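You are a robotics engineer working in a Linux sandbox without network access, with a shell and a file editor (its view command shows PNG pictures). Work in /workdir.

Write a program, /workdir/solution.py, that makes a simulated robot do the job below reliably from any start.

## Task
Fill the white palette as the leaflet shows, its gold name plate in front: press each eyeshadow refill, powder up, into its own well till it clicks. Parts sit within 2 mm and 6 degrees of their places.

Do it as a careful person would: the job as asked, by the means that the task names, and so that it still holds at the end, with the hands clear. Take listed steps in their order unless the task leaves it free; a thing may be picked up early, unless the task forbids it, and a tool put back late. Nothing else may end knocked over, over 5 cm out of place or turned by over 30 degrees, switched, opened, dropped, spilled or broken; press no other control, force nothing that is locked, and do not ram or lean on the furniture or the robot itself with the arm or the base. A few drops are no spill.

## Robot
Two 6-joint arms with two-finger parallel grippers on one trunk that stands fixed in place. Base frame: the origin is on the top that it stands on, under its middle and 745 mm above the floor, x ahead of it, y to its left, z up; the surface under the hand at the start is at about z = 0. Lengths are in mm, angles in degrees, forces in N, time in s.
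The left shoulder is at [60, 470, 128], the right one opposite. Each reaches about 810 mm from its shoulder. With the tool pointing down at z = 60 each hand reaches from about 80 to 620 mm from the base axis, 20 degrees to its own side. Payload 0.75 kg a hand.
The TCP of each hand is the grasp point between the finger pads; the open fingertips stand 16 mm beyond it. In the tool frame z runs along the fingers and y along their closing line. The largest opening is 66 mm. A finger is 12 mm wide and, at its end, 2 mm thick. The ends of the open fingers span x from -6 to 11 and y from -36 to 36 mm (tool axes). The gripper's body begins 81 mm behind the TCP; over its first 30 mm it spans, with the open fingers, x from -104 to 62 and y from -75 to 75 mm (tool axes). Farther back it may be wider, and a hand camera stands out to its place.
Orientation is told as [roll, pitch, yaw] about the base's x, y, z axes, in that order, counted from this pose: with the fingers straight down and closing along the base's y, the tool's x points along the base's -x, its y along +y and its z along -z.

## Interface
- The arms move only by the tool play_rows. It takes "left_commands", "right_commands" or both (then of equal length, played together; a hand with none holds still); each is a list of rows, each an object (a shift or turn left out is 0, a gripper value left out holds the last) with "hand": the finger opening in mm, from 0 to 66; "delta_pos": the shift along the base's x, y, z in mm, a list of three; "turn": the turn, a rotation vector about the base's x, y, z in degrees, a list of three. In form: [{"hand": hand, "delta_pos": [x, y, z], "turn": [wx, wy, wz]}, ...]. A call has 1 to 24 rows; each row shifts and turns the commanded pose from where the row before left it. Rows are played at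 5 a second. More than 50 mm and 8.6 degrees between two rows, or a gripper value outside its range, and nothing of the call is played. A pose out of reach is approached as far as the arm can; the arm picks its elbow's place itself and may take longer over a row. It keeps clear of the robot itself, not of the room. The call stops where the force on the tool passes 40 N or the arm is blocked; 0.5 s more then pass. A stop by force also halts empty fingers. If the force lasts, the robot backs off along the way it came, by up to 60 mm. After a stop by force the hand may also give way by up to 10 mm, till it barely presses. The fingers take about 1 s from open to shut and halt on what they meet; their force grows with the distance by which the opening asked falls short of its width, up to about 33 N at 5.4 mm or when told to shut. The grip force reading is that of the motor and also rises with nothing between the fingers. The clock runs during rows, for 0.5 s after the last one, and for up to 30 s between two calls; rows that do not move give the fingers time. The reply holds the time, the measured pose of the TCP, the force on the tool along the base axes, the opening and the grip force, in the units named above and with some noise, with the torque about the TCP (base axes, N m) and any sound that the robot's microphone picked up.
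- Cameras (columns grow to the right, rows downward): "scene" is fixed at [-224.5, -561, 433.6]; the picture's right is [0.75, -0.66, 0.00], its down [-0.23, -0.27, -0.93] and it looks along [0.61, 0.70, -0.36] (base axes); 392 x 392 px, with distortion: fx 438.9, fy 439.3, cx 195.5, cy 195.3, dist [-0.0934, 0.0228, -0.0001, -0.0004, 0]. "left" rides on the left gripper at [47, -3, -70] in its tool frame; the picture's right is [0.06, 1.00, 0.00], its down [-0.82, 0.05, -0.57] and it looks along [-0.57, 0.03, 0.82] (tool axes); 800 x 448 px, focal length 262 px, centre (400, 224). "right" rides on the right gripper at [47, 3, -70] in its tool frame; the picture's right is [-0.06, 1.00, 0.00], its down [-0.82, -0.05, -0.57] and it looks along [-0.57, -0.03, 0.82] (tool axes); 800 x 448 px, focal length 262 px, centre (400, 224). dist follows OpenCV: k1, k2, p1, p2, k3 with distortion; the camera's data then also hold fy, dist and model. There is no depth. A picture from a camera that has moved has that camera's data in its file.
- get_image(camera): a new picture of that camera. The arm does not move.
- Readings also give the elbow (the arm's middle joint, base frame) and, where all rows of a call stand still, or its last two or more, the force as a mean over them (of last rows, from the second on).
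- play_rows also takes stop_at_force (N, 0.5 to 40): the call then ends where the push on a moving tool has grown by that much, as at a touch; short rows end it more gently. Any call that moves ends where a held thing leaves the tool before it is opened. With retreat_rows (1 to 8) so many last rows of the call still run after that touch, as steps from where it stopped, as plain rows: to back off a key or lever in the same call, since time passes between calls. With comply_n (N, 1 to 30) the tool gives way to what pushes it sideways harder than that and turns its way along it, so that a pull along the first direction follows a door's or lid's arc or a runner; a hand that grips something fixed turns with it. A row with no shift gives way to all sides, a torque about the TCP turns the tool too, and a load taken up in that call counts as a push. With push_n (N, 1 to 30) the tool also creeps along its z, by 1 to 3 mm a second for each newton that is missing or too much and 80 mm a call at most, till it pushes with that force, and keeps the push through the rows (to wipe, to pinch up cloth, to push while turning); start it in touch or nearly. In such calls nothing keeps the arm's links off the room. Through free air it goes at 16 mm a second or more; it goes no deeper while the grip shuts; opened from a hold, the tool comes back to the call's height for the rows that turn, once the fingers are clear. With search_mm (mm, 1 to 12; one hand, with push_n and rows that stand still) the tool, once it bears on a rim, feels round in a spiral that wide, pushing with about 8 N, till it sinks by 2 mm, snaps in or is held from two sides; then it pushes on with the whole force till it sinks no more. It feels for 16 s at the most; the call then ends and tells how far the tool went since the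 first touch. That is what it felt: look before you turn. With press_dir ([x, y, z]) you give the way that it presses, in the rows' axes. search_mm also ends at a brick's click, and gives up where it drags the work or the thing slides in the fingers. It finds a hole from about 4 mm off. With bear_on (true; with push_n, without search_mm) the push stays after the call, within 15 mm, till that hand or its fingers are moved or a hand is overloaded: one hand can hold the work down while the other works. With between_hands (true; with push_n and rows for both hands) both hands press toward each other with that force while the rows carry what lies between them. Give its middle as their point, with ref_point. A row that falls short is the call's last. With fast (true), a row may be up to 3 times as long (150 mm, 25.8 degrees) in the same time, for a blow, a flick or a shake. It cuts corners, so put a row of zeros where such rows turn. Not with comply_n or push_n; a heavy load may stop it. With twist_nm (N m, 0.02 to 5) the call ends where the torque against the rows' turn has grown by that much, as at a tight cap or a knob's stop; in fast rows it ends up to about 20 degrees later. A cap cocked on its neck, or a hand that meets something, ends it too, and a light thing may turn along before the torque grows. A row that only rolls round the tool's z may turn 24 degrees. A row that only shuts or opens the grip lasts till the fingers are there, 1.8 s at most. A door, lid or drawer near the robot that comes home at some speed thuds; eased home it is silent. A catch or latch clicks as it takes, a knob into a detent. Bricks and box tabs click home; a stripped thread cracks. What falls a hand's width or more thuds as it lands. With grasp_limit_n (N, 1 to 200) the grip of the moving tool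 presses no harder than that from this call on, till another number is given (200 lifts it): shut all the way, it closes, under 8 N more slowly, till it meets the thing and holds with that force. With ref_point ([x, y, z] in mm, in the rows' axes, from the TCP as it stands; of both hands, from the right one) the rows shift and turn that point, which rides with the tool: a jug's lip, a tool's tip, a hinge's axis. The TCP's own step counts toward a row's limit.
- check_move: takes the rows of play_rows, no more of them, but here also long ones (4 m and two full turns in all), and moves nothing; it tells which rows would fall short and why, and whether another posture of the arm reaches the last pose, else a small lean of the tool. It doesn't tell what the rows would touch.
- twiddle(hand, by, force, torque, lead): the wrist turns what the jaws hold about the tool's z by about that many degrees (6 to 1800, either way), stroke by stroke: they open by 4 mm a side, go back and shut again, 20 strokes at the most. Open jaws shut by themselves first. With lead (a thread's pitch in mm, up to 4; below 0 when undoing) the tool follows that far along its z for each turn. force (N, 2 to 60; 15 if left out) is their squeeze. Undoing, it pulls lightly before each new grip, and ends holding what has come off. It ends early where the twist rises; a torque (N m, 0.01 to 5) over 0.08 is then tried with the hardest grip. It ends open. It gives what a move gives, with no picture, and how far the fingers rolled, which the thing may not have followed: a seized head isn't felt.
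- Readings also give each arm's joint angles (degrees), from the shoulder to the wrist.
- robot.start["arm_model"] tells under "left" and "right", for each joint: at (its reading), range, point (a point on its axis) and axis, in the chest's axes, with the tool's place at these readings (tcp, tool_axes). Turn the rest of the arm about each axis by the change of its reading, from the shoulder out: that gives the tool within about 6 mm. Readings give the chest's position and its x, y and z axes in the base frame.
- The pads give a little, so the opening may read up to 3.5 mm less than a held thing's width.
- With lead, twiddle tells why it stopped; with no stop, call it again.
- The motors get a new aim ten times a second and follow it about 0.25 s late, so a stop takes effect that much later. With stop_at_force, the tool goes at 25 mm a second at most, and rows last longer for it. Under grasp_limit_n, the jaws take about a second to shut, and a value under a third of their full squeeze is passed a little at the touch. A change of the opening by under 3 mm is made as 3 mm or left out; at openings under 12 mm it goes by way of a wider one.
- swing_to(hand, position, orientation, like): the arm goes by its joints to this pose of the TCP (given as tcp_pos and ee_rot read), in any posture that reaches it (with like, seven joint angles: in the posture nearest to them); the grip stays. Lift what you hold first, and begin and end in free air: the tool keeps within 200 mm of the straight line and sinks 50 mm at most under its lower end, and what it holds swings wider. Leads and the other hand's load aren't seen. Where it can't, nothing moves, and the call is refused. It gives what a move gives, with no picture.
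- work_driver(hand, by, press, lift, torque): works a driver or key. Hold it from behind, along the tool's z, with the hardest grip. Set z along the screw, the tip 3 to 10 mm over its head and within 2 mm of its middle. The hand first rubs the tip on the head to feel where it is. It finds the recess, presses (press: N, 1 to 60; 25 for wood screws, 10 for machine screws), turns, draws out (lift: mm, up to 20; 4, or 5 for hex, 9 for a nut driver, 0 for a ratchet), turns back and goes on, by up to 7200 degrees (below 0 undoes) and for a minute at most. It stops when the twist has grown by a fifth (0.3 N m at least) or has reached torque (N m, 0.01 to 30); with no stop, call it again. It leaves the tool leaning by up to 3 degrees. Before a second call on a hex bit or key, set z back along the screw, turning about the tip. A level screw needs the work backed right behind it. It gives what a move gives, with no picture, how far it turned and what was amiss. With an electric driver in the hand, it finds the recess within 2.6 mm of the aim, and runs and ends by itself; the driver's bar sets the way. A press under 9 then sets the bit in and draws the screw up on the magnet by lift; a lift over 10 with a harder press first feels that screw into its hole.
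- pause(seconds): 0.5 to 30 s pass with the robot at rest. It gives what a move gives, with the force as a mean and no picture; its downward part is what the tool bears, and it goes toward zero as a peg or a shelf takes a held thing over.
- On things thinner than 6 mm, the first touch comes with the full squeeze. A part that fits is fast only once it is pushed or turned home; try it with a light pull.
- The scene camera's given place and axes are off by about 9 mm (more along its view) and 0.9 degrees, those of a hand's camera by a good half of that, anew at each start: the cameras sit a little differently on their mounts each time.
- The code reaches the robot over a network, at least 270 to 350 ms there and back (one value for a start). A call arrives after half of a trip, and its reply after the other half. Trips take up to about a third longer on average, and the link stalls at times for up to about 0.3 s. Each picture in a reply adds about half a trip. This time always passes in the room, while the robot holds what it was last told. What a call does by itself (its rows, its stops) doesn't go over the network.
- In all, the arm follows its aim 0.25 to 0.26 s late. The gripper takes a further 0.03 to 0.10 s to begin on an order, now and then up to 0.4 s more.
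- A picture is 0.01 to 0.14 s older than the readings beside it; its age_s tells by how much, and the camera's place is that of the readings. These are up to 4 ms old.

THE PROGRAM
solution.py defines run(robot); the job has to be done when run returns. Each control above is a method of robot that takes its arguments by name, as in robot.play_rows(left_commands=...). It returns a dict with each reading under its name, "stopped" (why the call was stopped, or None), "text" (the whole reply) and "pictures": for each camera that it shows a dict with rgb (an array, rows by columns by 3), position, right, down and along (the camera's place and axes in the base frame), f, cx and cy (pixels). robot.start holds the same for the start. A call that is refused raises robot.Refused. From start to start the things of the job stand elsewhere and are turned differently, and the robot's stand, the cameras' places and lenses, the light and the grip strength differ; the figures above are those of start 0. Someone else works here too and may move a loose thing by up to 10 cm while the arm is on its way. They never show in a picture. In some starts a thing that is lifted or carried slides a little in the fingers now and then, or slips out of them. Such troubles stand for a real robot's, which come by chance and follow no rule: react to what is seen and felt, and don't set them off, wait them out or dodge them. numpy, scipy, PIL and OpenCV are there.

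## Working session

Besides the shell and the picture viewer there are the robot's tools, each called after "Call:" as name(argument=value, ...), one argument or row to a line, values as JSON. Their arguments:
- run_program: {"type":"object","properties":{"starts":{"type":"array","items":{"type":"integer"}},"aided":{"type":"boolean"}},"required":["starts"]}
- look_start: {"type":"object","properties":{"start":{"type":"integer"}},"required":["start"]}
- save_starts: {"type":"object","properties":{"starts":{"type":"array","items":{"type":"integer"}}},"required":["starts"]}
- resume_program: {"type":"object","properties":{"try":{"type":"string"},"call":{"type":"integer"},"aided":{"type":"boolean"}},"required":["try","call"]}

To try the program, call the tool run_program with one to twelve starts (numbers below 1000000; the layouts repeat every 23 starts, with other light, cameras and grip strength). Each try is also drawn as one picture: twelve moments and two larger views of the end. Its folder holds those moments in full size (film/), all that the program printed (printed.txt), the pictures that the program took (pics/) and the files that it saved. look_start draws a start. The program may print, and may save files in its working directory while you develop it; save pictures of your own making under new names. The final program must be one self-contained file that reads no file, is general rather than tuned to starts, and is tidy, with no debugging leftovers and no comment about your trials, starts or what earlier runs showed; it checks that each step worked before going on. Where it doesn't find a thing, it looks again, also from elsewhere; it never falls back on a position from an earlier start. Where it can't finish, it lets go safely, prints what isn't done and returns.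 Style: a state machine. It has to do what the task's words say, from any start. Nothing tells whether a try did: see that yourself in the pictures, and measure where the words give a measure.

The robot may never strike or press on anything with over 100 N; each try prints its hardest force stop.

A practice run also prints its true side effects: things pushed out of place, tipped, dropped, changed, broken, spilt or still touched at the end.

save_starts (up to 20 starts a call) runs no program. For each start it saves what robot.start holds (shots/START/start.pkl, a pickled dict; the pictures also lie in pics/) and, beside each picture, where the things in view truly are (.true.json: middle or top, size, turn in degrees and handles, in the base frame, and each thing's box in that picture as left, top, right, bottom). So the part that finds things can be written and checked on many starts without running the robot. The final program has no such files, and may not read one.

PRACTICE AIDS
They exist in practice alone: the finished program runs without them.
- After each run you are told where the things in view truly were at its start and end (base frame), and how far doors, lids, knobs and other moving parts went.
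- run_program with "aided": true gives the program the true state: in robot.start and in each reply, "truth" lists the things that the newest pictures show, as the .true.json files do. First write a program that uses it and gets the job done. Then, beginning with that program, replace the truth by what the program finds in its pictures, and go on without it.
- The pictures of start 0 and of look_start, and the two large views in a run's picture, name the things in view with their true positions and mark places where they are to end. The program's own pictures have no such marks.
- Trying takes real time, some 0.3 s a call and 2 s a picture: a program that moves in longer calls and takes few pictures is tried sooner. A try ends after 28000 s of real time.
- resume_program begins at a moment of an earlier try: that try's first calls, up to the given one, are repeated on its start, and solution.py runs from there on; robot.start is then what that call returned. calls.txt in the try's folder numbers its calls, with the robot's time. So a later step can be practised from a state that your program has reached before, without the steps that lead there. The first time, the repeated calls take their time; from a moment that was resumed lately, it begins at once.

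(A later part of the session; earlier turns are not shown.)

Call:
run_program(
  starts=[690,691,692,693,694,695,696,697,698,699,700,701],
)

```text
start 690: the program ran to its end; ended at 573 s after 247 calls; force stops 0; side effects: none; picture: runs/040_start690/film.png
truly, at the start (base frame, mm): white refill palette middle [279.0, 9.0, 17.0], turned -105.0 degrees; cream eyeshadow refill middle [365.0, -215.0, 16.0], turned -90.0 degrees; pink eyeshadow refill middle [245.0, 165.0, 16.0], turned -90.0 degrees; gold eyeshadow refill middle [245.0, -145.0, 16.0], turned -90.0 degrees; orange eyeshadow refill middle [365.0, 235.0, 16.0], turned -90.0 degrees; red eyeshadow refill middle [348.0, 176.0, 16.0], turned -179.0 degrees; purple eyeshadow refill middle [245.0, -215.0, 16.0], turned -90.0 degrees; teal eyeshadow refill middle [248.0, 246.0, 16.0], turned 117.0 degrees; brown eyeshadow refill middle [365.0, -145.0, 16.0], turned -90.0 degrees; black eyeshadow refill middle [305.0, 200.0, 16.0], turned -90.0 degrees; grey work board middle [325.0, 10.0, 5.0], turned -90.0 degrees; palette leaflet middle [592.0, 10.0, 133.0], turned -90.0 degrees
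truly, at the end (base frame, mm): white refill palette middle [292.0, 7.0, 17.0], turned -87.0 degrees; cream eyeshadow refill middle [343.0, 56.0, 25.0], turned 3.0 degrees; pink eyeshadow refill middle [346.0, 10.0, 25.0], turned -86.0 degrees; gold eyeshadow refill middle [349.0, -36.0, 25.0], turned -87.0 degrees; orange eyeshadow refill middle [297.0, 54.0, 25.0], turned -176.0 degrees; red eyeshadow refill middle [300.0, 8.0, 25.0], turned 94.0 degrees; purple eyeshadow refill middle [303.0, -38.0, 25.0], turned -87.0 degrees; teal eyeshadow refill middle [251.0, 51.0, 25.0], turned 95.0 degrees; brown eyeshadow refill middle [254.0, 5.0, 25.0], turned -87.0 degrees; black eyeshadow refill middle [257.0, -41.0, 25.0], turned -87.0 degrees
take_refill: the refill is not where it was
All refills have clicked into their wells.

start 691: the program ran to its end; ended at 648 s after 258 calls; force stops 0; side effects: none; picture: runs/040_start691/film.png
truly, at the start (base frame, mm): white refill palette middle [278.0, 60.0, 17.0], turned -60.0 degrees; cream eyeshadow refill middle [365.0, -165.0, 16.0], turned -90.0 degrees; pink eyeshadow refill middle [245.0, 215.0, 16.0], turned -90.0 degrees; gold eyeshadow refill middle [242.0, -107.0, 16.0], turned -159.0 degrees; orange eyeshadow refill middle [365.0, 285.0, 16.0], turned -90.0 degrees; red eyeshadow refill middle [365.0, 215.0, 16.0], turned -90.0 degrees; purple eyeshadow refill middle [245.0, -165.0, 16.0], turned -90.0 degrees; teal eyeshadow refill middle [239.0, 303.0, 16.0], turned 35.0 degrees; brown eyeshadow refill middle [365.0, -95.0, 16.0], turned -90.0 degrees; black eyeshadow refill middle [305.0, 250.0, 16.0], turned -90.0 degrees; grey work board middle [325.0, 60.0, 5.0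], turned -90.0 degrees; palette leaflet middle [597.0, 60.0, 133.0], turned -90.0 degrees
truly, at the end (base frame, mm): white refill palette middle [292.0, 53.0, 17.0], turned -90.0 degrees; cream eyeshadow refill middle [346.0, 99.0, 25.0], turned -91.0 degrees; pink eyeshadow refill middle [346.0, 53.0, 25.0], turned -90.0 degrees; gold eyeshadow refill middle [345.0, 7.0, 25.0], turned 180.0 degrees; orange eyeshadow refill middle [300.0, 99.0, 25.0], turned 180.0 degrees; red eyeshadow refill middle [300.0, 53.0, 25.0], turned -180.0 degrees; purple eyeshadow refill middle [299.0, 7.0, 25.0], turned -91.0 degrees; teal eyeshadow refill middle [254.0, 99.0, 25.0], turned 0.0 degrees; brown eyeshadow refill middle [254.0, 53.0, 25.0], turned -91.0 degrees; black eyeshadow refill middle [253.0, 7.0, 25.0], turned -180.0 degrees; grey work board middle [325.0, 60.0, 5.0], turned -90.0 degrees
All refills have clicked into their wells.

start 692: the program ran to its end; ended at 706 s after 288 calls; force stops 0; side effects: none; picture: runs/040_start692/film.png
truly, at the start (base frame, mm): white refill palette middle [297.0, -90.0, 17.0], turned -90.0 degrees; cream eyeshadow refill middle [365.0, -315.0, 16.0], turned -90.0 degrees; pink eyeshadow refill middle [228.0, 68.0, 16.0], turned 82.0 degrees; gold eyeshadow refill middle [245.0, -245.0, 16.0], turned -90.0 degrees; orange eyeshadow refill middle [365.0, 135.0, 16.0], turned -90.0 degrees; red eyeshadow refill middle [365.0, 65.0, 16.0], turned -90.0 degrees; purple eyeshadow refill middle [245.0, -315.0, 16.0], turned -90.0 degrees; teal eyeshadow refill middle [245.0, 135.0, 16.0], turned -90.0 degrees; brown eyeshadow refill middle [365.0, -245.0, 16.0], turned -90.0 degrees; black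 eyeshadow refill middle [305.0, 100.0, 16.0], turned -90.0 degrees; grey work board middle [325.0, -90.0, 5.0], turned -90.0 degrees; palette leaflet middle [592.0, -90.0, 133.0], turned -90.0 degrees
truly, at the end (base frame, mm): white refill palette middle [313.0, -74.0, 17.0], turned -88.0 degrees; cream eyeshadow refill middle [366.0, -27.0, 25.0], turned 2.0 degrees; pink eyeshadow refill middle [367.0, -73.0, 25.0], turned 90.0 degrees; gold eyeshadow refill middle [368.0, -119.0, 25.0], turned -88.0 degrees; orange eyeshadow refill middle [320.0, -28.0, 25.0], turned -179.0 degrees; red eyeshadow refill middle [321.0, -74.0, 25.0], turned -89.0 degrees; purple eyeshadow refill middle [322.0, -120.0, 25.0], turned 1.0 degrees; teal eyeshadow refill middle [274.0, -29.0, 25.0], turned -87.0 degrees; brown eyeshadow refill middle [275.0, -75.0, 25.0], turned 1.0 degrees; black eyeshadow refill middle [276.0, -121.0, 25.0], turned -90.0 degrees; grey work board middle [325.0, -90.0, 5.0], turned -90.0 degrees
take_refill: the refill is not where it was
carry: the right arm stopped: stopped in row 14 (right hand): the held thing left the tool; the commanded pose is now the measured one
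carry: the right arm stopped: stopped in row 20 (right hand): the held thing left the tool; the commanded pose is now the measured one
All refills have clicked into their wells.

start 693: the program ran to its end; ended at 590 s after 244 calls; force stops 0; side effects: none; picture: runs/040_start693/film.png
truly, at the start (base frame, mm): white refill palette middle [297.0, 60.0, 17.0], turned -90.0 degrees; cream eyeshadow refill middle [365.0, -165.0, 16.0], turned -90.0 degrees; pink eyeshadow refill middle [233.0, 201.0, 16.0], turned -39.0 degrees; gold eyeshadow refill middle [245.0, -95.0, 16.0], turned -90.0 degrees; orange eyeshadow refill middle [365.0, 285.0, 16.0], turned -90.0 degrees; red eyeshadow refill middle [351.0, 197.0, 16.0], turned 117.0 degrees; purple eyeshadow refill middle [245.0, -165.0, 16.0], turned -90.0 degrees; teal eyeshadow refill middle [226.0, 277.0, 16.0], turned -93.0 degrees; brown eyeshadow refill middle [355.0, -114.0, 16.0], turned -79.0 degrees; black eyeshadow refill middle [305.0, 250.0, 16.0], turned -90.0 degrees; grey work board middle [325.0, 60.0, 5.0], turned -90.0 degrees; palette leaflet middle [596.0, 51.0, 133.0], turned -89.0 degrees
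truly, at the end (base frame, mm): white refill palette middle [312.0, 50.0, 17.0], turned -91.0 degrees; cream eyeshadow refill middle [366.0, 96.0, 25.0], turned -1.0 degrees; pink eyeshadow refill middle [366.0, 50.0, 25.0], turned -91.0 degrees; gold eyeshadow refill middle [365.0, 4.0, 25.0], turned -89.0 degrees; orange eyeshadow refill middle [320.0, 96.0, 25.0], turned 179.0 degrees; red eyeshadow refill middle [320.0, 50.0, 25.0], turned 89.0 degrees; purple eyeshadow refill middle [319.0, 4.0, 25.0], turned -91.0 degrees; teal eyeshadow refill middle [274.0, 97.0, 25.0], turned -91.0 degrees; brown eyeshadow refill middle [274.0, 51.0, 25.0], turned -1.0 degrees; black eyeshadow refill middle [273.0, 5.0, 25.0], turned -180.0 degrees; grey work board middle [325.0, 60.0, 5.0], turned -90.0 degrees
All refills have clicked into their wells.

start 694: the program ran to its end; ended at 587 s after 247 calls; force stops 0; side effects: none; picture: runs/040_start694/film.png
truly, at the start (base frame, mm): white refill palette middle [289.0, -16.0, 17.0], turned 172.0 degrees; cream eyeshadow refill middle [365.0, -265.0, 16.0], turned -90.0 degrees; pink eyeshadow refill middle [245.0, 115.0, 16.0], turned -90.0 degrees; gold eyeshadow refill middle [245.0, -195.0, 16.0], turned -90.0 degrees; orange eyeshadow refill middle [365.0, 185.0, 16.0], turned -90.0 degrees; red eyeshadow refill middle [365.0, 115.0, 16.0], turned -90.0 degrees; purple eyeshadow refill middle [245.0, -265.0, 16.0], turned -90.0 degrees; teal eyeshadow refill middle [251.0, 199.0, 16.0], turned -55.0 degrees; brown eyeshadow refill middle [365.0, -195.0, 16.0], turned -90.0 degrees; black eyeshadow refill middle [305.0, 150.0, 16.0], turned -90.0 degrees; grey work board middle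 [325.0, -40.0, 5.0], turned -90.0 degrees; palette leaflet middle [592.0, -40.0, 133.0], turned -90.0 degrees
truly, at the end (base frame, mm): white refill palette middle [303.0, -17.0, 17.0], turned -87.0 degrees; cream eyeshadow refill middle [354.0, 32.0, 25.0], turned 3.0 degrees; pink eyeshadow refill middle [356.0, -14.0, 25.0], turned -87.0 degrees; gold eyeshadow refill middle [359.0, -60.0, 25.0], turned -87.0 degrees; orange eyeshadow refill middle [308.0, 29.0, 25.0], turned -177.0 degrees; red eyeshadow refill middle [311.0, -16.0, 25.0], turned -86.0 degrees; purple eyeshadow refill middle [313.0, -62.0, 25.0], turned 4.0 degrees; teal eyeshadow refill middle [262.0, 27.0, 25.0], turned -86.0 degrees; brown eyeshadow refill middle [265.0, -19.0, 25.0], turned 2.0 degrees; black eyeshadow refill middle [267.0, -65.0, 25.0], turned -86.0 degrees; grey work board middle [325.0, -40.0, 5.0], turned -90.0 degrees
take_refill: the refill is not where it was
All refills have clicked into their wells.

start 695: the program ran to its end; ended at 530 s after 229 calls; force stops 0; side effects: none; picture: runs/040_start695/film.png
truly, at the start (base frame, mm): white refill palette middle [297.0, -40.0, 17.0], turned -90.0 degrees; cream eyeshadow refill middle [380.0, -259.0, 16.0], turned 161.0 degrees; pink eyeshadow refill middle [245.0, 115.0, 16.0], turned -90.0 degrees; gold eyeshadow refill middle [253.0, -191.0, 16.0], turned -60.0 degrees; orange eyeshadow refill middle [365.0, 185.0, 16.0], turned -90.0 degrees; red eyeshadow refill middle [365.0, 115.0, 16.0], turned -90.0 degrees; purple eyeshadow refill middle [245.0, -265.0, 16.0], turned -90.0 degrees; teal eyeshadow refill middle [245.0, 185.0, 16.0], turned -90.0 degrees; brown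 eyeshadow refill middle [365.0, -195.0, 16.0], turned -90.0 degrees; black eyeshadow refill middle [305.0, 150.0, 16.0], turned -90.0 degrees; grey work board middle [325.0, -40.0, 5.0], turned -90.0 degrees; palette leaflet middle [592.0, -40.0, 133.0], turned -90.0 degrees
truly, at the end (base frame, mm): white refill palette middle [312.0, -41.0, 17.0], turned -89.0 degrees; cream eyeshadow refill middle [365.0, 6.0, 25.0], turned -179.0 degrees; pink eyeshadow refill middle [366.0, -40.0, 25.0], turned -89.0 degrees; gold eyeshadow refill middle [367.0, -86.0, 25.0], turned 1.0 degrees; orange eyeshadow refill middle [319.0, 5.0, 25.0], turned -88.0 degrees; red eyeshadow refill middle [320.0, -41.0, 25.0], turned -89.0 degrees; purple eyeshadow refill middle [321.0, -87.0, 25.0], turned -89.0 degrees; teal eyeshadow refill middle [273.0, 4.0, 25.0], turned -89.0 degrees; brown eyeshadow refill middle [274.0, -42.0, 25.0], turned 0.0 degrees; black eyeshadow refill middle [275.0, -88.0, 25.0], turned -89.0 degrees
All refills have clicked into their wells.

start 696: the program ran to its end; ended at 540 s after 234 calls; force stops 0; side effects: none; picture: runs/040_start696/film.png
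truly, at the start (base frame, mm): white refill palette middle [297.0, -40.0, 17.0], turned -90.0 degrees; cream eyeshadow refill middle [349.0, -249.0, 16.0], turned 64.0 degrees; pink eyeshadow refill middle [245.0, 115.0, 16.0], turned -90.0 degrees; gold eyeshadow refill middle [245.0, -195.0, 16.0], turned -90.0 degrees; orange eyeshadow refill middle [365.0, 185.0, 16.0], turned -90.0 degrees; red eyeshadow refill middle [365.0, 115.0, 16.0], turned -90.0 degrees; purple eyeshadow refill middle [245.0, -265.0, 16.0], turned -90.0 degrees; teal eyeshadow refill middle [251.0, 167.0, 16.0], turned -75.0 degrees; brown eyeshadow refill middle [365.0, -195.0, 16.0], turned -90.0 degrees; black eyeshadow refill middle [305.0, 150.0, 16.0], turned -90.0 degrees; grey work board middle [325.0, -40.0, 5.0], turned -90.0 degrees; palette leaflet middle [600.0, -23.0, 133.0], turned -90.0 degrees
truly, at the end (base frame, mm): white refill palette middle [311.0, -38.0, 17.0], turned -87.0 degrees; cream eyeshadow refill middle [363.0, 10.0, 25.0], turned 93.0 degrees; pink eyeshadow refill middle [365.0, -36.0, 25.0], turned -88.0 degrees; gold eyeshadow refill middle [367.0, -82.0, 25.0], turned -87.0 degrees; orange eyeshadow refill middle [317.0, 8.0, 25.0], turned -178.0 degrees; red eyeshadow refill middle [319.0, -38.0, 25.0], turned -87.0 degrees; purple eyeshadow refill middle [321.0, -84.0, 25.0], turned -87.0 degrees; teal eyeshadow refill middle [271.0, 6.0, 25.0], turned -88.0 degrees; brown eyeshadow refill middle [273.0, -40.0, 25.0], turned -88.0 degrees; black eyeshadow refill middle [275.0, -86.0, 25.0], turned -86.0 degrees
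take_refill: the refill is not where it was
All refills have clicked into their wells.

start 697: the program ran to its end; ended at 579 s after 244 calls; force stops 0; side effects: none; picture: runs/040_start697/film.png
truly, at the start (base frame, mm): white refill palette middle [297.0, 10.0, 17.0], turned -90.0 degrees; cream eyeshadow refill middle [365.0, -215.0, 16.0], turned -90.0 degrees; pink eyeshadow refill middle [245.0, 165.0, 16.0], turned -90.0 degrees; gold eyeshadow refill middle [245.0, -145.0, 16.0], turned -90.0 degrees; orange eyeshadow refill middle [365.0, 235.0, 16.0], turned -90.0 degrees; red eyeshadow refill middle [365.0, 165.0, 16.0], turned -90.0 degrees; purple eyeshadow refill middle [245.0, -215.0, 16.0], turned -90.0 degrees; teal eyeshadow refill middle [259.0, 217.0, 16.0], turned -81.0 degrees; brown eyeshadow refill middle [365.0, -145.0, 16.0], turned -90.0 degrees; black eyeshadow refill middle [305.0, 200.0, 16.0], turned -90.0 degrees; grey work board middle [325.0, 10.0, 5.0], turned -90.0 degrees; palette leaflet middle [592.0, 10.0, 133.0], turned -90.0 degrees
truly, at the end (base frame, mm): white refill palette middle [310.0, 3.0, 17.0], turned -91.0 degrees; cream eyeshadow refill middle [365.0, 48.0, 25.0], turned 0.0 degrees; pink eyeshadow refill middle [364.0, 2.0, 25.0], turned -91.0 degrees; gold eyeshadow refill middle [363.0, -44.0, 25.0], turned -92.0 degrees; orange eyeshadow refill middle [319.0, 49.0, 25.0], turned 179.0 degrees; red eyeshadow refill middle [318.0, 3.0, 25.0], turned 180.0 degrees; purple eyeshadow refill middle [317.0, -43.0, 25.0], turned -91.0 degrees; teal eyeshadow refill middle [273.0, 50.0, 25.0], turned -90.0 degrees; brown eyeshadow refill middle [272.0, 4.0, 25.0], turned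 -92.0 degrees; black eyeshadow refill middle [271.0, -42.0, 25.0], turned -180.0 degrees
All refills have clicked into their wells.

start 698: the program ran to its end; ended at 653 s after 270 calls; force stops 0; side effects: none; picture: runs/040_start698/film.png
truly, at the start (base frame, mm): white refill palette middle [297.0, 60.0, 17.0], turned -90.0 degrees; cream eyeshadow refill middle [365.0, -165.0, 16.0], turned -90.0 degrees; pink eyeshadow refill middle [245.0, 215.0, 16.0], turned -90.0 degrees; gold eyeshadow refill middle [245.0, -95.0, 16.0], turned -90.0 degrees; orange eyeshadow refill middle [365.0, 285.0, 16.0], turned -90.0 degrees; red eyeshadow refill middle [365.0, 215.0, 16.0], turned -90.0 degrees; purple eyeshadow refill middle [245.0, -165.0, 16.0], turned -90.0 degrees; teal eyeshadow refill middle [245.0, 285.0, 16.0], turned -90.0 degrees; brown eyeshadow refill middle [368.0, -84.0, 16.0], turned 178.0 degrees; black eyeshadow refill middle [305.0, 250.0, 16.0], turned -90.0 degrees; grey work board middle [325.0, 60.0, 5.0], turned -90.0 degrees; palette leaflet middle [592.0, 60.0, 133.0], turned -90.0 degrees
truly, at the end (base frame, mm): white refill palette middle [313.0, 54.0, 17.0], turned -91.0 degrees; cream eyeshadow refill middle [367.0, 99.0, 25.0], turned -91.0 degrees; pink eyeshadow refill middle [367.0, 53.0, 25.0], turned -91.0 degrees; gold eyeshadow refill middle [366.0, 7.0, 25.0], turned -92.0 degrees; orange eyeshadow refill middle [321.0, 100.0, 25.0], turned 178.0 degrees; red eyeshadow refill middle [321.0, 54.0, 25.0], turned 180.0 degrees; purple eyeshadow refill middle [320.0, 8.0, 25.0], turned -92.0 degrees; teal eyeshadow refill middle [275.0, 101.0, 25.0], turned -180.0 degrees; brown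 eyeshadow refill middle [275.0, 55.0, 25.0], turned 179.0 degrees; black eyeshadow refill middle [274.0, 9.0, 25.0], turned 179.0 degrees; grey work board middle [325.0, 60.0, 5.0], turned -90.0 degrees
take_refill: the refill is not where it was
All refills have clicked into their wells.

start 699: the program ran to its end; ended at 565 s after 233 calls; force stops 0; side effects: none; picture: runs/040_start699/film.png
truly, at the start (base frame, mm): white refill palette middle [297.0, 10.0, 17.0], turned -90.0 degrees; cream eyeshadow refill middle [365.0, -215.0, 16.0], turned -90.0 degrees; pink eyeshadow refill middle [245.0, 165.0, 16.0], turned -90.0 degrees; gold eyeshadow refill middle [245.0, -145.0, 16.0], turned -90.0 degrees; orange eyeshadow refill middle [378.0, 218.0, 16.0], turned -82.0 degrees; red eyeshadow refill middle [365.0, 165.0, 16.0], turned -90.0 degrees; purple eyeshadow refill middle [245.0, -215.0, 16.0], turned -90.0 degrees; teal eyeshadow refill middle [245.0, 235.0, 16.0], turned -90.0 degrees; brown eyeshadow refill middle [361.0, -163.0, 16.0], turned 78.0 degrees; black eyeshadow refill middle [305.0, 200.0, 16.0], turned -90.0 degrees; grey work board middle [325.0, 10.0, 5.0], turned -90.0 degrees; palette leaflet middle [594.0, 21.0, 133.0], turned -90.0 degrees
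truly, at the end (base frame, mm): white refill palette middle [310.0, 6.0, 17.0], turned -89.0 degrees; cream eyeshadow refill middle [363.0, 53.0, 25.0], turned 2.0 degrees; pink eyeshadow refill middle [364.0, 7.0, 25.0], turned -89.0 degrees; gold eyeshadow refill middle [364.0, -39.0, 25.0], turned -90.0 degrees; orange eyeshadow refill middle [317.0, 52.0, 25.0], turned -178.0 degrees; red eyeshadow refill middle [318.0, 6.0, 25.0], turned -178.0 degrees; purple eyeshadow refill middle [318.0, -40.0, 25.0], turned -90.0 degrees; teal eyeshadow refill middle [271.0, 52.0, 25.0], turned -89.0 degrees; brown eyeshadow refill middle [272.0, 6.0, 25.0], turned 90.0 degrees; black eyeshadow refill middle [272.0, -40.0, 25.0], turned -89.0 degrees
take_refill: the refill is not where it was
All refills have clicked into their wells.

start 700: the program ran to its end; ended at 590 s after 253 calls; force stops 0; side effects: none; picture: runs/040_start700/film.png
truly, at the start (base frame, mm): white refill palette middle [296.0, 125.0, 17.0], turned 76.0 degrees; cream eyeshadow refill middle [368.0, -95.0, 16.0], turned -149.0 degrees; pink eyeshadow refill middle [245.0, 265.0, 16.0], turned -90.0 degrees; gold eyeshadow refill middle [245.0, -45.0, 16.0], turned -90.0 degrees; orange eyeshadow refill middle [365.0, 335.0, 16.0], turned -90.0 degrees; red eyeshadow refill middle [353.0, 264.0, 16.0], turned 92.0 degrees; purple eyeshadow refill middle [245.0, -115.0, 16.0], turned -90.0 degrees; teal eyeshadow refill middle [245.0, 335.0, 16.0], turned -90.0 degrees; brown eyeshadow refill middle [365.0, -45.0, 16.0], turned -90.0 degrees; black eyeshadow refill middle [305.0, 300.0, 16.0], turned -90.0 degrees; grey work board middle [325.0, 110.0, 5.0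], turned -90.0 degrees; palette leaflet middle [592.0, 110.0, 133.0], turned -90.0 degrees
truly, at the end (base frame, mm): white refill palette middle [310.0, 110.0, 17.0], turned -95.0 degrees; cream eyeshadow refill middle [368.0, 151.0, 25.0], turned -95.0 degrees; pink eyeshadow refill middle [364.0, 105.0, 25.0], turned -94.0 degrees; gold eyeshadow refill middle [361.0, 59.0, 25.0], turned -93.0 degrees; orange eyeshadow refill middle [322.0, 155.0, 25.0], turned 176.0 degrees; red eyeshadow refill middle [318.0, 109.0, 25.0], turned -4.0 degrees; purple eyeshadow refill middle [315.0, 63.0, 25.0], turned -94.0 degrees; teal eyeshadow refill middle [276.0, 158.0, 25.0], turned 176.0 degrees; brown eyeshadow refill middle [273.0, 113.0, 25.0], turned -95.0 degrees; black eyeshadow refill middle [269.0, 67.0, 25.0], turned 176.0 degrees; grey work board middle [325.0, 110.0, 5.0], turned -90.0 degrees
take_refill: the refill is not where it was
All refills have clicked into their wells.

start 701: the program ran to its end; ended at 711 s after 296 calls; force stops 0; side effects: none; picture: runs/040_start701/film.png
truly, at the start (base frame, mm): white refill palette middle [297.0, 60.0, 17.0], turned -90.0 degrees; cream eyeshadow refill middle [365.0, -165.0, 16.0], turned -90.0 degrees; pink eyeshadow refill middle [245.0, 215.0, 16.0], turned -90.0 degrees; gold eyeshadow refill middle [245.0, -95.0, 16.0], turned -90.0 degrees; orange eyeshadow refill middle [365.0, 285.0, 16.0], turned -90.0 degrees; red eyeshadow refill middle [370.0, 221.0, 16.0], turned -171.0 degrees; purple eyeshadow refill middle [245.0, -165.0, 16.0], turned -90.0 degrees; teal eyeshadow refill middle [245.0, 285.0, 16.0], turned -90.0 degrees; brown eyeshadow refill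 middle [358.0, -113.0, 16.0], turned 38.0 degrees; black eyeshadow refill middle [306.0, 238.0, 16.0], turned 139.0 degrees; grey work board middle [325.0, 60.0, 5.0], turned -90.0 degrees; palette leaflet middle [592.0, 60.0, 133.0], turned -90.0 degrees
truly, at the end (base frame, mm): white refill palette middle [312.0, 53.0, 17.0], turned -91.0 degrees; cream eyeshadow refill middle [367.0, 98.0, 25.0], turned -1.0 degrees; pink eyeshadow refill middle [366.0, 52.0, 25.0], turned -91.0 degrees; gold eyeshadow refill middle [365.0, 6.0, 25.0], turned -91.0 degrees; orange eyeshadow refill middle [321.0, 98.0, 25.0], turned 89.0 degrees; red eyeshadow refill middle [320.0, 52.0, 25.0], turned 179.0 degrees; purple eyeshadow refill middle [319.0, 7.0, 25.0], turned -90.0 degrees; teal eyeshadow refill middle [275.0, 99.0, 25.0], turned 179.0 degrees; brown eyeshadow refill middle [274.0, 53.0, 25.0], turned 88.0 degrees; black eyeshadow refill middle [273.0, 7.0, 25.0], turned 90.0 degrees; grey work board middle [325.0, 60.0, 5.0], turned -90.0 degrees
take_refill: the refill is not where it was
carry: the left arm stopped: stopped in row 22 (left hand): the held thing left the tool; the commanded pose is now the measured one
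All refills have clicked into their wells.
```

```bash
cd /workdir && wc -l solution.py && md5sum solution.py && cat src_038/a_base.py src_038/b_see.py src_038/c_arm.py src_038/d_job.py | wc -l && grep -nE "truth|pickle|open\(|imwrite|np\.save" solution.py; cat dev/endcheck.py | head -60; ls runs | tail -15
```

```text
1637 solution.py
ad2bec6759b544ef23e74c971949d8b8  solution.py
1637
import re,sys,numpy as np
names='gold pink cream purple red orange black brown teal'.split()
W=[np.array([x*46,y*46+8]) for y in (1,0,-1) for x in (1,0,-1)]
for line in open(sys.argv[1]):
    if not line.strip(): continue
    tag,*v=line.split(); v=np.array(v,float); p,yaw=v[:2],v[2]; R=v[3:].reshape(9,4)
    order='cream pink gold orange red purple teal brown black'.split()
    c,s=np.cos(np.radians(yaw)),np.sin(np.radians(yaw)); M=np.array([[c,-s],[s,c]])
    d=[np.linalg.norm(R[i,:2]-p-M@W[names.index(n)]) for i,n in enumerate(order)]
    a=abs((R[:,3]-yaw+45)%90-45)
    print(tag,'max offset %.1f mm'%max(d),'max turn %.0f'%a.max(),'z',set(R[:,2]),'palette yaw',yaw)
039_start633
039_start642
039_start643
040_start690
040_start691
040_start692
040_start693
040_start694
040_start695
040_start696
040_start697
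040_start698
040_start699
040_start700
040_start701
```

Call:
run_program(
  starts=[702,703,704,705,706,707,708,709,710,711,712],
  aided=false,
)

```text
start 702: the program ran to its end; ended at 544 s after 245 calls; force stops 0; side effects: none; picture: runs/041_start702/film.png
truly, at the start (base frame, mm): white refill palette middle [277.0, -56.0, 17.0], turned -2.0 degrees; cream eyeshadow refill middle [365.0, -265.0, 16.0], turned -90.0 degrees; pink eyeshadow refill middle [226.0, 105.0, 16.0], turned -173.0 degrees; gold eyeshadow refill middle [245.0, -195.0, 16.0], turned -90.0 degrees; orange eyeshadow refill middle [365.0, 185.0, 16.0], turned -90.0 degrees; red eyeshadow refill middle [365.0, 115.0, 16.0], turned -90.0 degrees; purple eyeshadow refill middle [245.0, -265.0, 16.0], turned -90.0 degrees; teal eyeshadow refill middle [245.0, 185.0, 16.0], turned -90.0 degrees; brown eyeshadow refill middle [346.0, -204.0, 16.0], turned -79.0 degrees; black eyeshadow refill middle [305.0, 150.0, 16.0], turned -90.0 degrees; grey work board middle [325.0, -40.0, 5.0], turned -90.0 degrees; palette leaflet middle [592.0, -40.0, 133.0], turned -90.0 degrees
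truly, at the end (base frame, mm): white refill palette middle [293.0, -59.0, 17.0], turned -89.0 degrees; cream eyeshadow refill middle [347.0, -13.0, 25.0], turned -1.0 degrees; pink eyeshadow refill middle [347.0, -59.0, 25.0], turned -180.0 degrees; gold eyeshadow refill middle [348.0, -105.0, 25.0], turned -90.0 degrees; orange eyeshadow refill middle [301.0, -13.0, 25.0], turned -178.0 degrees; red eyeshadow refill middle [301.0, -59.0, 25.0], turned -90.0 degrees; purple eyeshadow refill middle [302.0, -105.0, 25.0], turned -90.0 degrees; teal eyeshadow refill middle [255.0, -14.0, 25.0], turned -89.0 degrees; brown eyeshadow refill middle [255.0, -60.0, 25.0], turned 1.0 degrees; black eyeshadow refill middle [256.0, -106.0, 25.0], turned -89.0 degrees
All refills have clicked into their wells.

start 703: the program ran to its end; ended at 541 s after 225 calls; force stops 0; side effects: none; picture: runs/041_start703/film.png
truly, at the start (base frame, mm): white refill palette middle [297.0, -90.0, 17.0], turned -90.0 degrees; cream eyeshadow refill middle [365.0, -315.0, 16.0], turned -90.0 degrees; pink eyeshadow refill middle [245.0, 65.0, 16.0], turned -90.0 degrees; gold eyeshadow refill middle [237.0, -263.0, 16.0], turned 15.0 degrees; orange eyeshadow refill middle [365.0, 135.0, 16.0], turned -90.0 degrees; red eyeshadow refill middle [365.0, 65.0, 16.0], turned -90.0 degrees; purple eyeshadow refill middle [245.0, -315.0, 16.0], turned -90.0 degrees; teal eyeshadow refill middle [246.0, 147.0, 16.0], turned 102.0 degrees; brown eyeshadow refill middle [375.0, -271.0, 16.0], turned 82.0 degrees; black eyeshadow refill middle [305.0, 100.0, 16.0], turned -90.0 degrees; grey work board middle [325.0, -90.0, 5.0], turned -90.0 degrees; palette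 leaflet middle [592.0, -90.0, 133.0], turned -90.0 degrees
truly, at the end (base frame, mm): white refill palette middle [318.0, -75.0, 17.0], turned -88.0 degrees; cream eyeshadow refill middle [370.0, -28.0, 25.0], turned 3.0 degrees; pink eyeshadow refill middle [372.0, -74.0, 25.0], turned -89.0 degrees; gold eyeshadow refill middle [373.0, -120.0, 25.0], turned 92.0 degrees; orange eyeshadow refill middle [324.0, -29.0, 25.0], turned -88.0 degrees; red eyeshadow refill middle [326.0, -75.0, 25.0], turned -87.0 degrees; purple eyeshadow refill middle [327.0, -121.0, 25.0], turned 1.0 degrees; teal eyeshadow refill middle [278.0, -31.0, 25.0], turned 93.0 degrees; brown eyeshadow refill middle [280.0, -77.0, 25.0], turned -178.0 degrees; black eyeshadow refill middle [281.0, -123.0, 25.0], turned -88.0 degrees; grey work board middle [325.0, -90.0, 5.0], turned -90.0 degrees
All refills have clicked into their wells.

start 704: the program ran to its end; ended at 620 s after 259 calls; force stops 0; side effects: none; picture: runs/041_start704/film.png
truly, at the start (base frame, mm): white refill palette middle [297.0, 60.0, 17.0], turned -90.0 degrees; cream eyeshadow refill middle [365.0, -165.0, 16.0], turned -90.0 degrees; pink eyeshadow refill middle [253.0, 231.0, 16.0], turned 28.0 degrees; gold eyeshadow refill middle [245.0, -95.0, 16.0], turned -90.0 degrees; orange eyeshadow refill middle [365.0, 285.0, 16.0], turned -90.0 degrees; red eyeshadow refill middle [378.0, 224.0, 16.0], turned 54.0 degrees; purple eyeshadow refill middle [259.0, -175.0, 16.0], turned -157.0 degrees; teal eyeshadow refill middle [245.0, 285.0, 16.0], turned -90.0 degrees; brown eyeshadow refill middle [365.0, -95.0, 16.0], turned -90.0 degrees; black eyeshadow refill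 middle [305.0, 250.0, 16.0], turned -90.0 degrees; grey work board middle [325.0, 60.0, 5.0], turned -90.0 degrees; palette leaflet middle [596.0, 74.0, 133.0], turned -91.0 degrees
truly, at the end (base frame, mm): white refill palette middle [312.0, 54.0, 17.0], turned -92.0 degrees; cream eyeshadow refill middle [367.0, 98.0, 25.0], turned -2.0 degrees; pink eyeshadow refill middle [366.0, 52.0, 25.0], turned -1.0 degrees; gold eyeshadow refill middle [364.0, 6.0, 25.0], turned -2.0 degrees; orange eyeshadow refill middle [321.0, 99.0, 25.0], turned 179.0 degrees; red eyeshadow refill middle [320.0, 53.0, 25.0], turned -2.0 degrees; purple eyeshadow refill middle [318.0, 7.0, 25.0], turned -92.0 degrees; teal eyeshadow refill middle [275.0, 101.0, 25.0], turned 179.0 degrees; brown eyeshadow refill middle [274.0, 55.0, 25.0], turned -92.0 degrees; black eyeshadow refill middle [273.0, 9.0, 25.0], turned 179.0 degrees; grey work board middle [325.0, 60.0, 5.0], turned -90.0 degrees
take_refill: the refill is not where it was
All refills have clicked into their wells.

start 705: the program ran to its end; ended at 585 s after 247 calls; force stops 0; side effects: none; picture: runs/041_start705/film.png
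truly, at the start (base frame, mm): white refill palette middle [297.0, 60.0, 17.0], turned -90.0 degrees; cream eyeshadow refill middle [365.0, -165.0, 16.0], turned -90.0 degrees; pink eyeshadow refill middle [245.0, 215.0, 16.0], turned -90.0 degrees; gold eyeshadow refill middle [245.0, -95.0, 16.0], turned -90.0 degrees; orange eyeshadow refill middle [365.0, 285.0, 16.0], turned -90.0 degrees; red eyeshadow refill middle [351.0, 197.0, 16.0], turned -150.0 degrees; purple eyeshadow refill middle [228.0, -154.0, 16.0], turned 36.0 degrees; teal eyeshadow refill middle [245.0, 285.0, 16.0], turned -90.0 degrees; brown eyeshadow refill middle [360.0, -105.0, 16.0], turned -49.0 degrees; black eyeshadow refill middle [305.0, 250.0, 16.0], turned -90.0 degrees; grey work board middle [325.0, 60.0, 5.0], turned -90.0 degrees; palette leaflet middle [594.0, 29.0, 133.0], turned -90.0 degrees
truly, at the end (base frame, mm): white refill palette middle [313.0, 51.0, 17.0], turned -91.0 degrees; cream eyeshadow refill middle [368.0, 96.0, 25.0], turned 0.0 degrees; pink eyeshadow refill middle [367.0, 50.0, 25.0], turned -90.0 degrees; gold eyeshadow refill middle [366.0, 4.0, 25.0], turned -91.0 degrees; orange eyeshadow refill middle [322.0, 97.0, 25.0], turned 179.0 degrees; red eyeshadow refill middle [321.0, 51.0, 25.0], turned 180.0 degrees; purple eyeshadow refill middle [320.0, 5.0, 25.0], turned 88.0 degrees; teal eyeshadow refill middle [276.0, 97.0, 25.0], turned 180.0 degrees; brown eyeshadow refill middle [275.0, 51.0, 25.0], turned -1.0 degrees; black eyeshadow refill middle [275.0, 5.0, 25.0], turned 180.0 degrees; grey work board middle [325.0, 60.0, 5.0], turned -90.0 degrees
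All refills have clicked into their wells.

start 706: the program ran to its end; ended at 546 s after 241 calls; force stops 0; side effects: none; picture: runs/041_start706/film.png
truly, at the start (base frame, mm): white refill palette middle [297.0, 110.0, 17.0], turned -90.0 degrees; cream eyeshadow refill middle [365.0, -115.0, 16.0], turned -90.0 degrees; pink eyeshadow refill middle [245.0, 265.0, 16.0], turned -90.0 degrees; gold eyeshadow refill middle [264.0, -38.0, 16.0], turned 11.0 degrees; orange eyeshadow refill middle [382.0, 319.0, 16.0], turned -91.0 degrees; red eyeshadow refill middle [367.0, 250.0, 16.0], turned -131.0 degrees; purple eyeshadow refill middle [245.0, -115.0, 16.0], turned -90.0 degrees; teal eyeshadow refill middle [245.0, 335.0, 16.0], turned -90.0 degrees; brown eyeshadow refill middle [365.0, -45.0, 16.0], turned -90.0 degrees; black eyeshadow refill middle [305.0, 300.0, 16.0], turned -90.0 degrees; grey work board middle [325.0, 110.0, 5.0], turned -90.0 degrees; palette leaflet middle [592.0, 110.0, 133.0], turned -90.0 degrees
truly, at the end (base frame, mm): white refill palette middle [314.0, 88.0, 17.0], turned -91.0 degrees; cream eyeshadow refill middle [369.0, 133.0, 25.0], turned -90.0 degrees; pink eyeshadow refill middle [368.0, 87.0, 25.0], turned -92.0 degrees; gold eyeshadow refill middle [367.0, 41.0, 25.0], turned 0.0 degrees; orange eyeshadow refill middle [323.0, 134.0, 25.0], turned -180.0 degrees; red eyeshadow refill middle [322.0, 88.0, 25.0], turned 180.0 degrees; purple eyeshadow refill middle [321.0, 42.0, 25.0], turned -91.0 degrees; teal eyeshadow refill middle [277.0, 135.0, 25.0], turned 179.0 degrees; brown eyeshadow refill middle [276.0, 89.0, 25.0], turned -90.0 degrees; black eyeshadow refill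 middle [276.0, 43.0, 25.0], turned -180.0 degrees; grey work board middle [325.0, 110.0, 5.0], turned -90.0 degrees
All refills have clicked into their wells.

start 707: the program ran to its end; ended at 545 s after 227 calls; force stops 0; side effects: none; picture: runs/041_start707/film.png
truly, at the start (base frame, mm): white refill palette middle [297.0, 10.0, 17.0], turned -90.0 degrees; cream eyeshadow refill middle [365.0, -215.0, 16.0], turned -90.0 degrees; pink eyeshadow refill middle [245.0, 165.0, 16.0], turned -90.0 degrees; gold eyeshadow refill middle [257.0, -164.0, 16.0], turned 41.0 degrees; orange eyeshadow refill middle [365.0, 235.0, 16.0], turned -90.0 degrees; red eyeshadow refill middle [365.0, 165.0, 16.0], turned -90.0 degrees; purple eyeshadow refill middle [245.0, -215.0, 16.0], turned -90.0 degrees; teal eyeshadow refill middle [252.0, 251.0, 16.0], turned 156.0 degrees; brown eyeshadow refill middle [351.0, -162.0, 16.0], turned 97.0 degrees; black eyeshadow refill middle [305.0, 200.0, 16.0], turned -90.0 degrees; grey work board middle [325.0, 10.0, 5.0], turned -90.0 degrees; palette leaflet middle [592.0, 10.0, 133.0], turned -90.0 degrees
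truly, at the end (base frame, mm): white refill palette middle [315.0, 7.0, 17.0], turned -89.0 degrees; cream eyeshadow refill middle [368.0, 54.0, 25.0], turned 0.0 degrees; pink eyeshadow refill middle [369.0, 8.0, 25.0], turned -89.0 degrees; gold eyeshadow refill middle [370.0, -38.0, 25.0], turned 91.0 degrees; orange eyeshadow refill middle [322.0, 54.0, 25.0], turned -178.0 degrees; red eyeshadow refill middle [323.0, 8.0, 25.0], turned -89.0 degrees; purple eyeshadow refill middle [324.0, -38.0, 25.0], turned -90.0 degrees; teal eyeshadow refill middle [276.0, 53.0, 25.0], turned 91.0 degrees; brown eyeshadow refill middle [277.0, 7.0, 25.0], turned -179.0 degrees; black eyeshadow refill middle [278.0, -39.0, 25.0], turned -89.0 degrees
All refills have clicked into their wells.

start 708: the program ran to its end; ended at 597 s after 251 calls; force stops 0; side effects: none; picture: runs/041_start708/film.png
truly, at the start (base frame, mm): white refill palette middle [277.0, 15.0, 17.0], turned 71.0 degrees; cream eyeshadow refill middle [365.0, -215.0, 16.0], turned -90.0 degrees; pink eyeshadow refill middle [245.0, 165.0, 16.0], turned -90.0 degrees; gold eyeshadow refill middle [245.0, -145.0, 16.0], turned -90.0 degrees; orange eyeshadow refill middle [365.0, 235.0, 16.0], turned -90.0 degrees; red eyeshadow refill middle [365.0, 165.0, 16.0], turned -90.0 degrees; purple eyeshadow refill middle [261.0, -225.0, 16.0], turned 134.0 degrees; teal eyeshadow refill middle [255.0, 229.0, 16.0], turned -30.0 degrees; brown eyeshadow refill middle [365.0, -145.0, 16.0], turned -90.0 degrees; black eyeshadow refill middle [305.0, 200.0, 16.0], turned -90.0 degrees; grey work board middle [325.0, 10.0, 5.0], turned -90.0 degrees; palette leaflet middle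 [592.0, 10.0, 133.0], turned -90.0 degrees
truly, at the end (base frame, mm): white refill palette middle [294.0, 6.0, 17.0], turned -90.0 degrees; cream eyeshadow refill middle [348.0, 52.0, 25.0], turned -1.0 degrees; pink eyeshadow refill middle [348.0, 6.0, 25.0], turned -89.0 degrees; gold eyeshadow refill middle [347.0, -40.0, 25.0], turned -91.0 degrees; orange eyeshadow refill middle [302.0, 52.0, 25.0], turned 180.0 degrees; red eyeshadow refill middle [302.0, 6.0, 25.0], turned -89.0 degrees; purple eyeshadow refill middle [301.0, -40.0, 25.0], turned 179.0 degrees; teal eyeshadow refill middle [256.0, 53.0, 25.0], turned -89.0 degrees; brown eyeshadow refill middle [256.0, 7.0, 25.0], turned -90.0 degrees; black eyeshadow refill middle [255.0, -39.0, 25.0], turned -90.0 degrees
All refills have clicked into their wells.

start 709: the program ran to its end; ended at 571 s after 249 calls; force stops 0; side effects: none; picture: runs/041_start709/film.png
truly, at the start (base frame, mm): white refill palette middle [283.0, 134.0, 17.0], turned 160.0 degrees; cream eyeshadow refill middle [365.0, -115.0, 16.0], turned -90.0 degrees; pink eyeshadow refill middle [245.0, 265.0, 16.0], turned -90.0 degrees; gold eyeshadow refill middle [237.0, -29.0, 16.0], turned 122.0 degrees; orange eyeshadow refill middle [365.0, 335.0, 16.0], turned -90.0 degrees; red eyeshadow refill middle [365.0, 265.0, 16.0], turned -90.0 degrees; purple eyeshadow refill middle [253.0, -132.0, 16.0], turned -175.0 degrees; teal eyeshadow refill middle [256.0, 348.0, 16.0], turned 105.0 degrees; brown eyeshadow refill middle [365.0, -45.0, 16.0], turned -90.0 degrees; black eyeshadow refill middle [305.0, 300.0, 16.0], turned -90.0 degrees; grey work board middle [325.0, 110.0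, 5.0], turned -90.0 degrees; palette leaflet middle [592.0, 110.0, 133.0], turned -90.0 degrees
truly, at the end (base frame, mm): white refill palette middle [295.0, 116.0, 17.0], turned -89.0 degrees; cream eyeshadow refill middle [349.0, 163.0, 25.0], turned -89.0 degrees; pink eyeshadow refill middle [349.0, 117.0, 25.0], turned -178.0 degrees; gold eyeshadow refill middle [350.0, 71.0, 25.0], turned 92.0 degrees; orange eyeshadow refill middle [303.0, 162.0, 25.0], turned -178.0 degrees; red eyeshadow refill middle [303.0, 116.0, 25.0], turned -179.0 degrees; purple eyeshadow refill middle [304.0, 70.0, 25.0], turned -179.0 degrees; teal eyeshadow refill middle [257.0, 161.0, 25.0], turned 1.0 degrees; brown eyeshadow refill middle [257.0, 115.0, 25.0], turned -88.0 degrees; black eyeshadow refill middle [258.0, 69.0, 25.0], turned -178.0 degrees; grey work board middle [325.0, 110.0, 5.0], turned -90.0 degrees
All refills have clicked into their wells.

start 710: the program ran to its end; ended at 592 s after 247 calls; force stops 0; side effects: none; picture: runs/041_start710/film.png
truly, at the start (base frame, mm): white refill palette middle [297.0, 10.0, 17.0], turned -90.0 degrees; cream eyeshadow refill middle [365.0, -215.0, 16.0], turned -90.0 degrees; pink eyeshadow refill middle [245.0, 165.0, 16.0], turned -90.0 degrees; gold eyeshadow refill middle [245.0, -145.0, 16.0], turned -90.0 degrees; orange eyeshadow refill middle [365.0, 235.0, 16.0], turned -90.0 degrees; red eyeshadow refill middle [365.0, 165.0, 16.0], turned -90.0 degrees; purple eyeshadow refill middle [245.0, -215.0, 16.0], turned -90.0 degrees; teal eyeshadow refill middle [238.0, 224.0, 16.0], turned -151.0 degrees; brown eyeshadow refill middle [365.0, -145.0, 16.0], turned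 -90.0 degrees; black eyeshadow refill middle [305.0, 200.0, 16.0], turned -90.0 degrees; grey work board middle [325.0, 10.0, 5.0], turned -90.0 degrees; palette leaflet middle [597.0, 10.0, 133.0], turned -90.0 degrees
truly, at the end (base frame, mm): white refill palette middle [312.0, 5.0, 17.0], turned -90.0 degrees; cream eyeshadow refill middle [366.0, 51.0, 25.0], turned 1.0 degrees; pink eyeshadow refill middle [366.0, 5.0, 25.0], turned -90.0 degrees; gold eyeshadow refill middle [366.0, -41.0, 25.0], turned -91.0 degrees; orange eyeshadow refill middle [320.0, 51.0, 25.0], turned -179.0 degrees; red eyeshadow refill middle [320.0, 5.0, 25.0], turned -89.0 degrees; purple eyeshadow refill middle [320.0, -41.0, 25.0], turned -91.0 degrees; teal eyeshadow refill middle [274.0, 51.0, 25.0], turned -179.0 degrees; brown eyeshadow refill middle [274.0, 5.0, 25.0], turned -90.0 degrees; black eyeshadow refill middle [274.0, -41.0, 25.0], turned -91.0 degrees
All refills have clicked into their wells.

start 711: the program ran to its end; ended at 556 s after 240 calls; force stops 0; side effects: none; picture: runs/041_start711/film.png
truly, at the start (base frame, mm): white refill palette middle [297.0, -90.0, 17.0], turned -90.0 degrees; cream eyeshadow refill middle [365.0, -315.0, 16.0], turned -90.0 degrees; pink eyeshadow refill middle [245.0, 65.0, 16.0], turned -90.0 degrees; gold eyeshadow refill middle [238.0, -229.0, 16.0], turned 167.0 degrees; orange eyeshadow refill middle [365.0, 135.0, 16.0], turned -90.0 degrees; red eyeshadow refill middle [365.0, 65.0, 16.0], turned -90.0 degrees; purple eyeshadow refill middle [245.0, -315.0, 16.0], turned -90.0 degrees; teal eyeshadow refill middle [245.0, 135.0, 16.0], turned -90.0 degrees; brown eyeshadow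 refill middle [381.0, -231.0, 16.0], turned -57.0 degrees; black eyeshadow refill middle [305.0, 100.0, 16.0], turned -90.0 degrees; grey work board middle [325.0, -90.0, 5.0], turned -90.0 degrees; palette leaflet middle [595.0, -89.0, 133.0], turned -90.0 degrees
truly, at the end (base frame, mm): white refill palette middle [314.0, -78.0, 17.0], turned -90.0 degrees; cream eyeshadow refill middle [368.0, -32.0, 25.0], turned -1.0 degrees; pink eyeshadow refill middle [368.0, -78.0, 25.0], turned -91.0 degrees; gold eyeshadow refill middle [368.0, -124.0, 25.0], turned -180.0 degrees; orange eyeshadow refill middle [322.0, -32.0, 25.0], turned -89.0 degrees; red eyeshadow refill middle [322.0, -78.0, 25.0], turned -90.0 degrees; purple eyeshadow refill middle [322.0, -124.0, 25.0], turned 0.0 degrees; teal eyeshadow refill middle [276.0, -32.0, 25.0], turned -89.0 degrees; brown eyeshadow refill middle [276.0, -78.0, 25.0], turned 0.0 degrees; black eyeshadow refill middle [276.0, -124.0, 25.0], turned -91.0 degrees; grey work board middle [325.0, -90.0, 5.0], turned -90.0 degrees
All refills have clicked into their wells.

start 712: the program ran to its end; ended at 567 s after 247 calls; force stops 0; side effects: none; picture: runs/041_start712/film.png
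truly, at the start (base frame, mm): white refill palette middle [297.0, 60.0, 17.0], turned -90.0 degrees; cream eyeshadow refill middle [365.0, -165.0, 16.0], turned -90.0 degrees; pink eyeshadow refill middle [245.0, 215.0, 16.0], turned -90.0 degrees; gold eyeshadow refill middle [245.0, -95.0, 16.0], turned -90.0 degrees; orange eyeshadow refill middle [365.0, 285.0, 16.0], turned -90.0 degrees; red eyeshadow refill middle [365.0, 215.0, 16.0], turned -90.0 degrees; purple eyeshadow refill middle [245.0, -165.0, 16.0], turned -90.0 degrees; teal eyeshadow refill middle [245.0, 285.0, 16.0], turned -90.0 degrees; brown eyeshadow refill middle [365.0, -95.0, 16.0], turned -90.0 degrees; black eyeshadow refill middle [305.0, 250.0, 16.0], turned -90.0 degrees; grey work board middle [325.0, 60.0, 5.0], turned -90.0 degrees; palette leaflet middle [592.0, 60.0, 133.0], turned -90.0 degrees
truly, at the end (base frame, mm): white refill palette middle [314.0, 50.0, 17.0], turned -92.0 degrees; cream eyeshadow refill middle [370.0, 94.0, 25.0], turned -92.0 degrees; pink eyeshadow refill middle [368.0, 48.0, 25.0], turned -92.0 degrees; gold eyeshadow refill middle [367.0, 2.0, 25.0], turned -91.0 degrees; orange eyeshadow refill middle [324.0, 95.0, 25.0], turned 179.0 degrees; red eyeshadow refill middle [322.0, 49.0, 25.0], turned 178.0 degrees; purple eyeshadow refill middle [321.0, 3.0, 25.0], turned -92.0 degrees; teal eyeshadow refill middle [278.0, 97.0, 25.0], turned 179.0 degrees; brown eyeshadow refill middle [276.0, 51.0, 25.0], turned -92.0 degrees; black eyeshadow refill middle [275.0, 5.0, 25.0], turned 179.0 degrees; grey work board middle [325.0, 60.0, 5.0], turned -90.0 degrees
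take_refill: the refill is not where it was
All refills have clicked into their wells.
```

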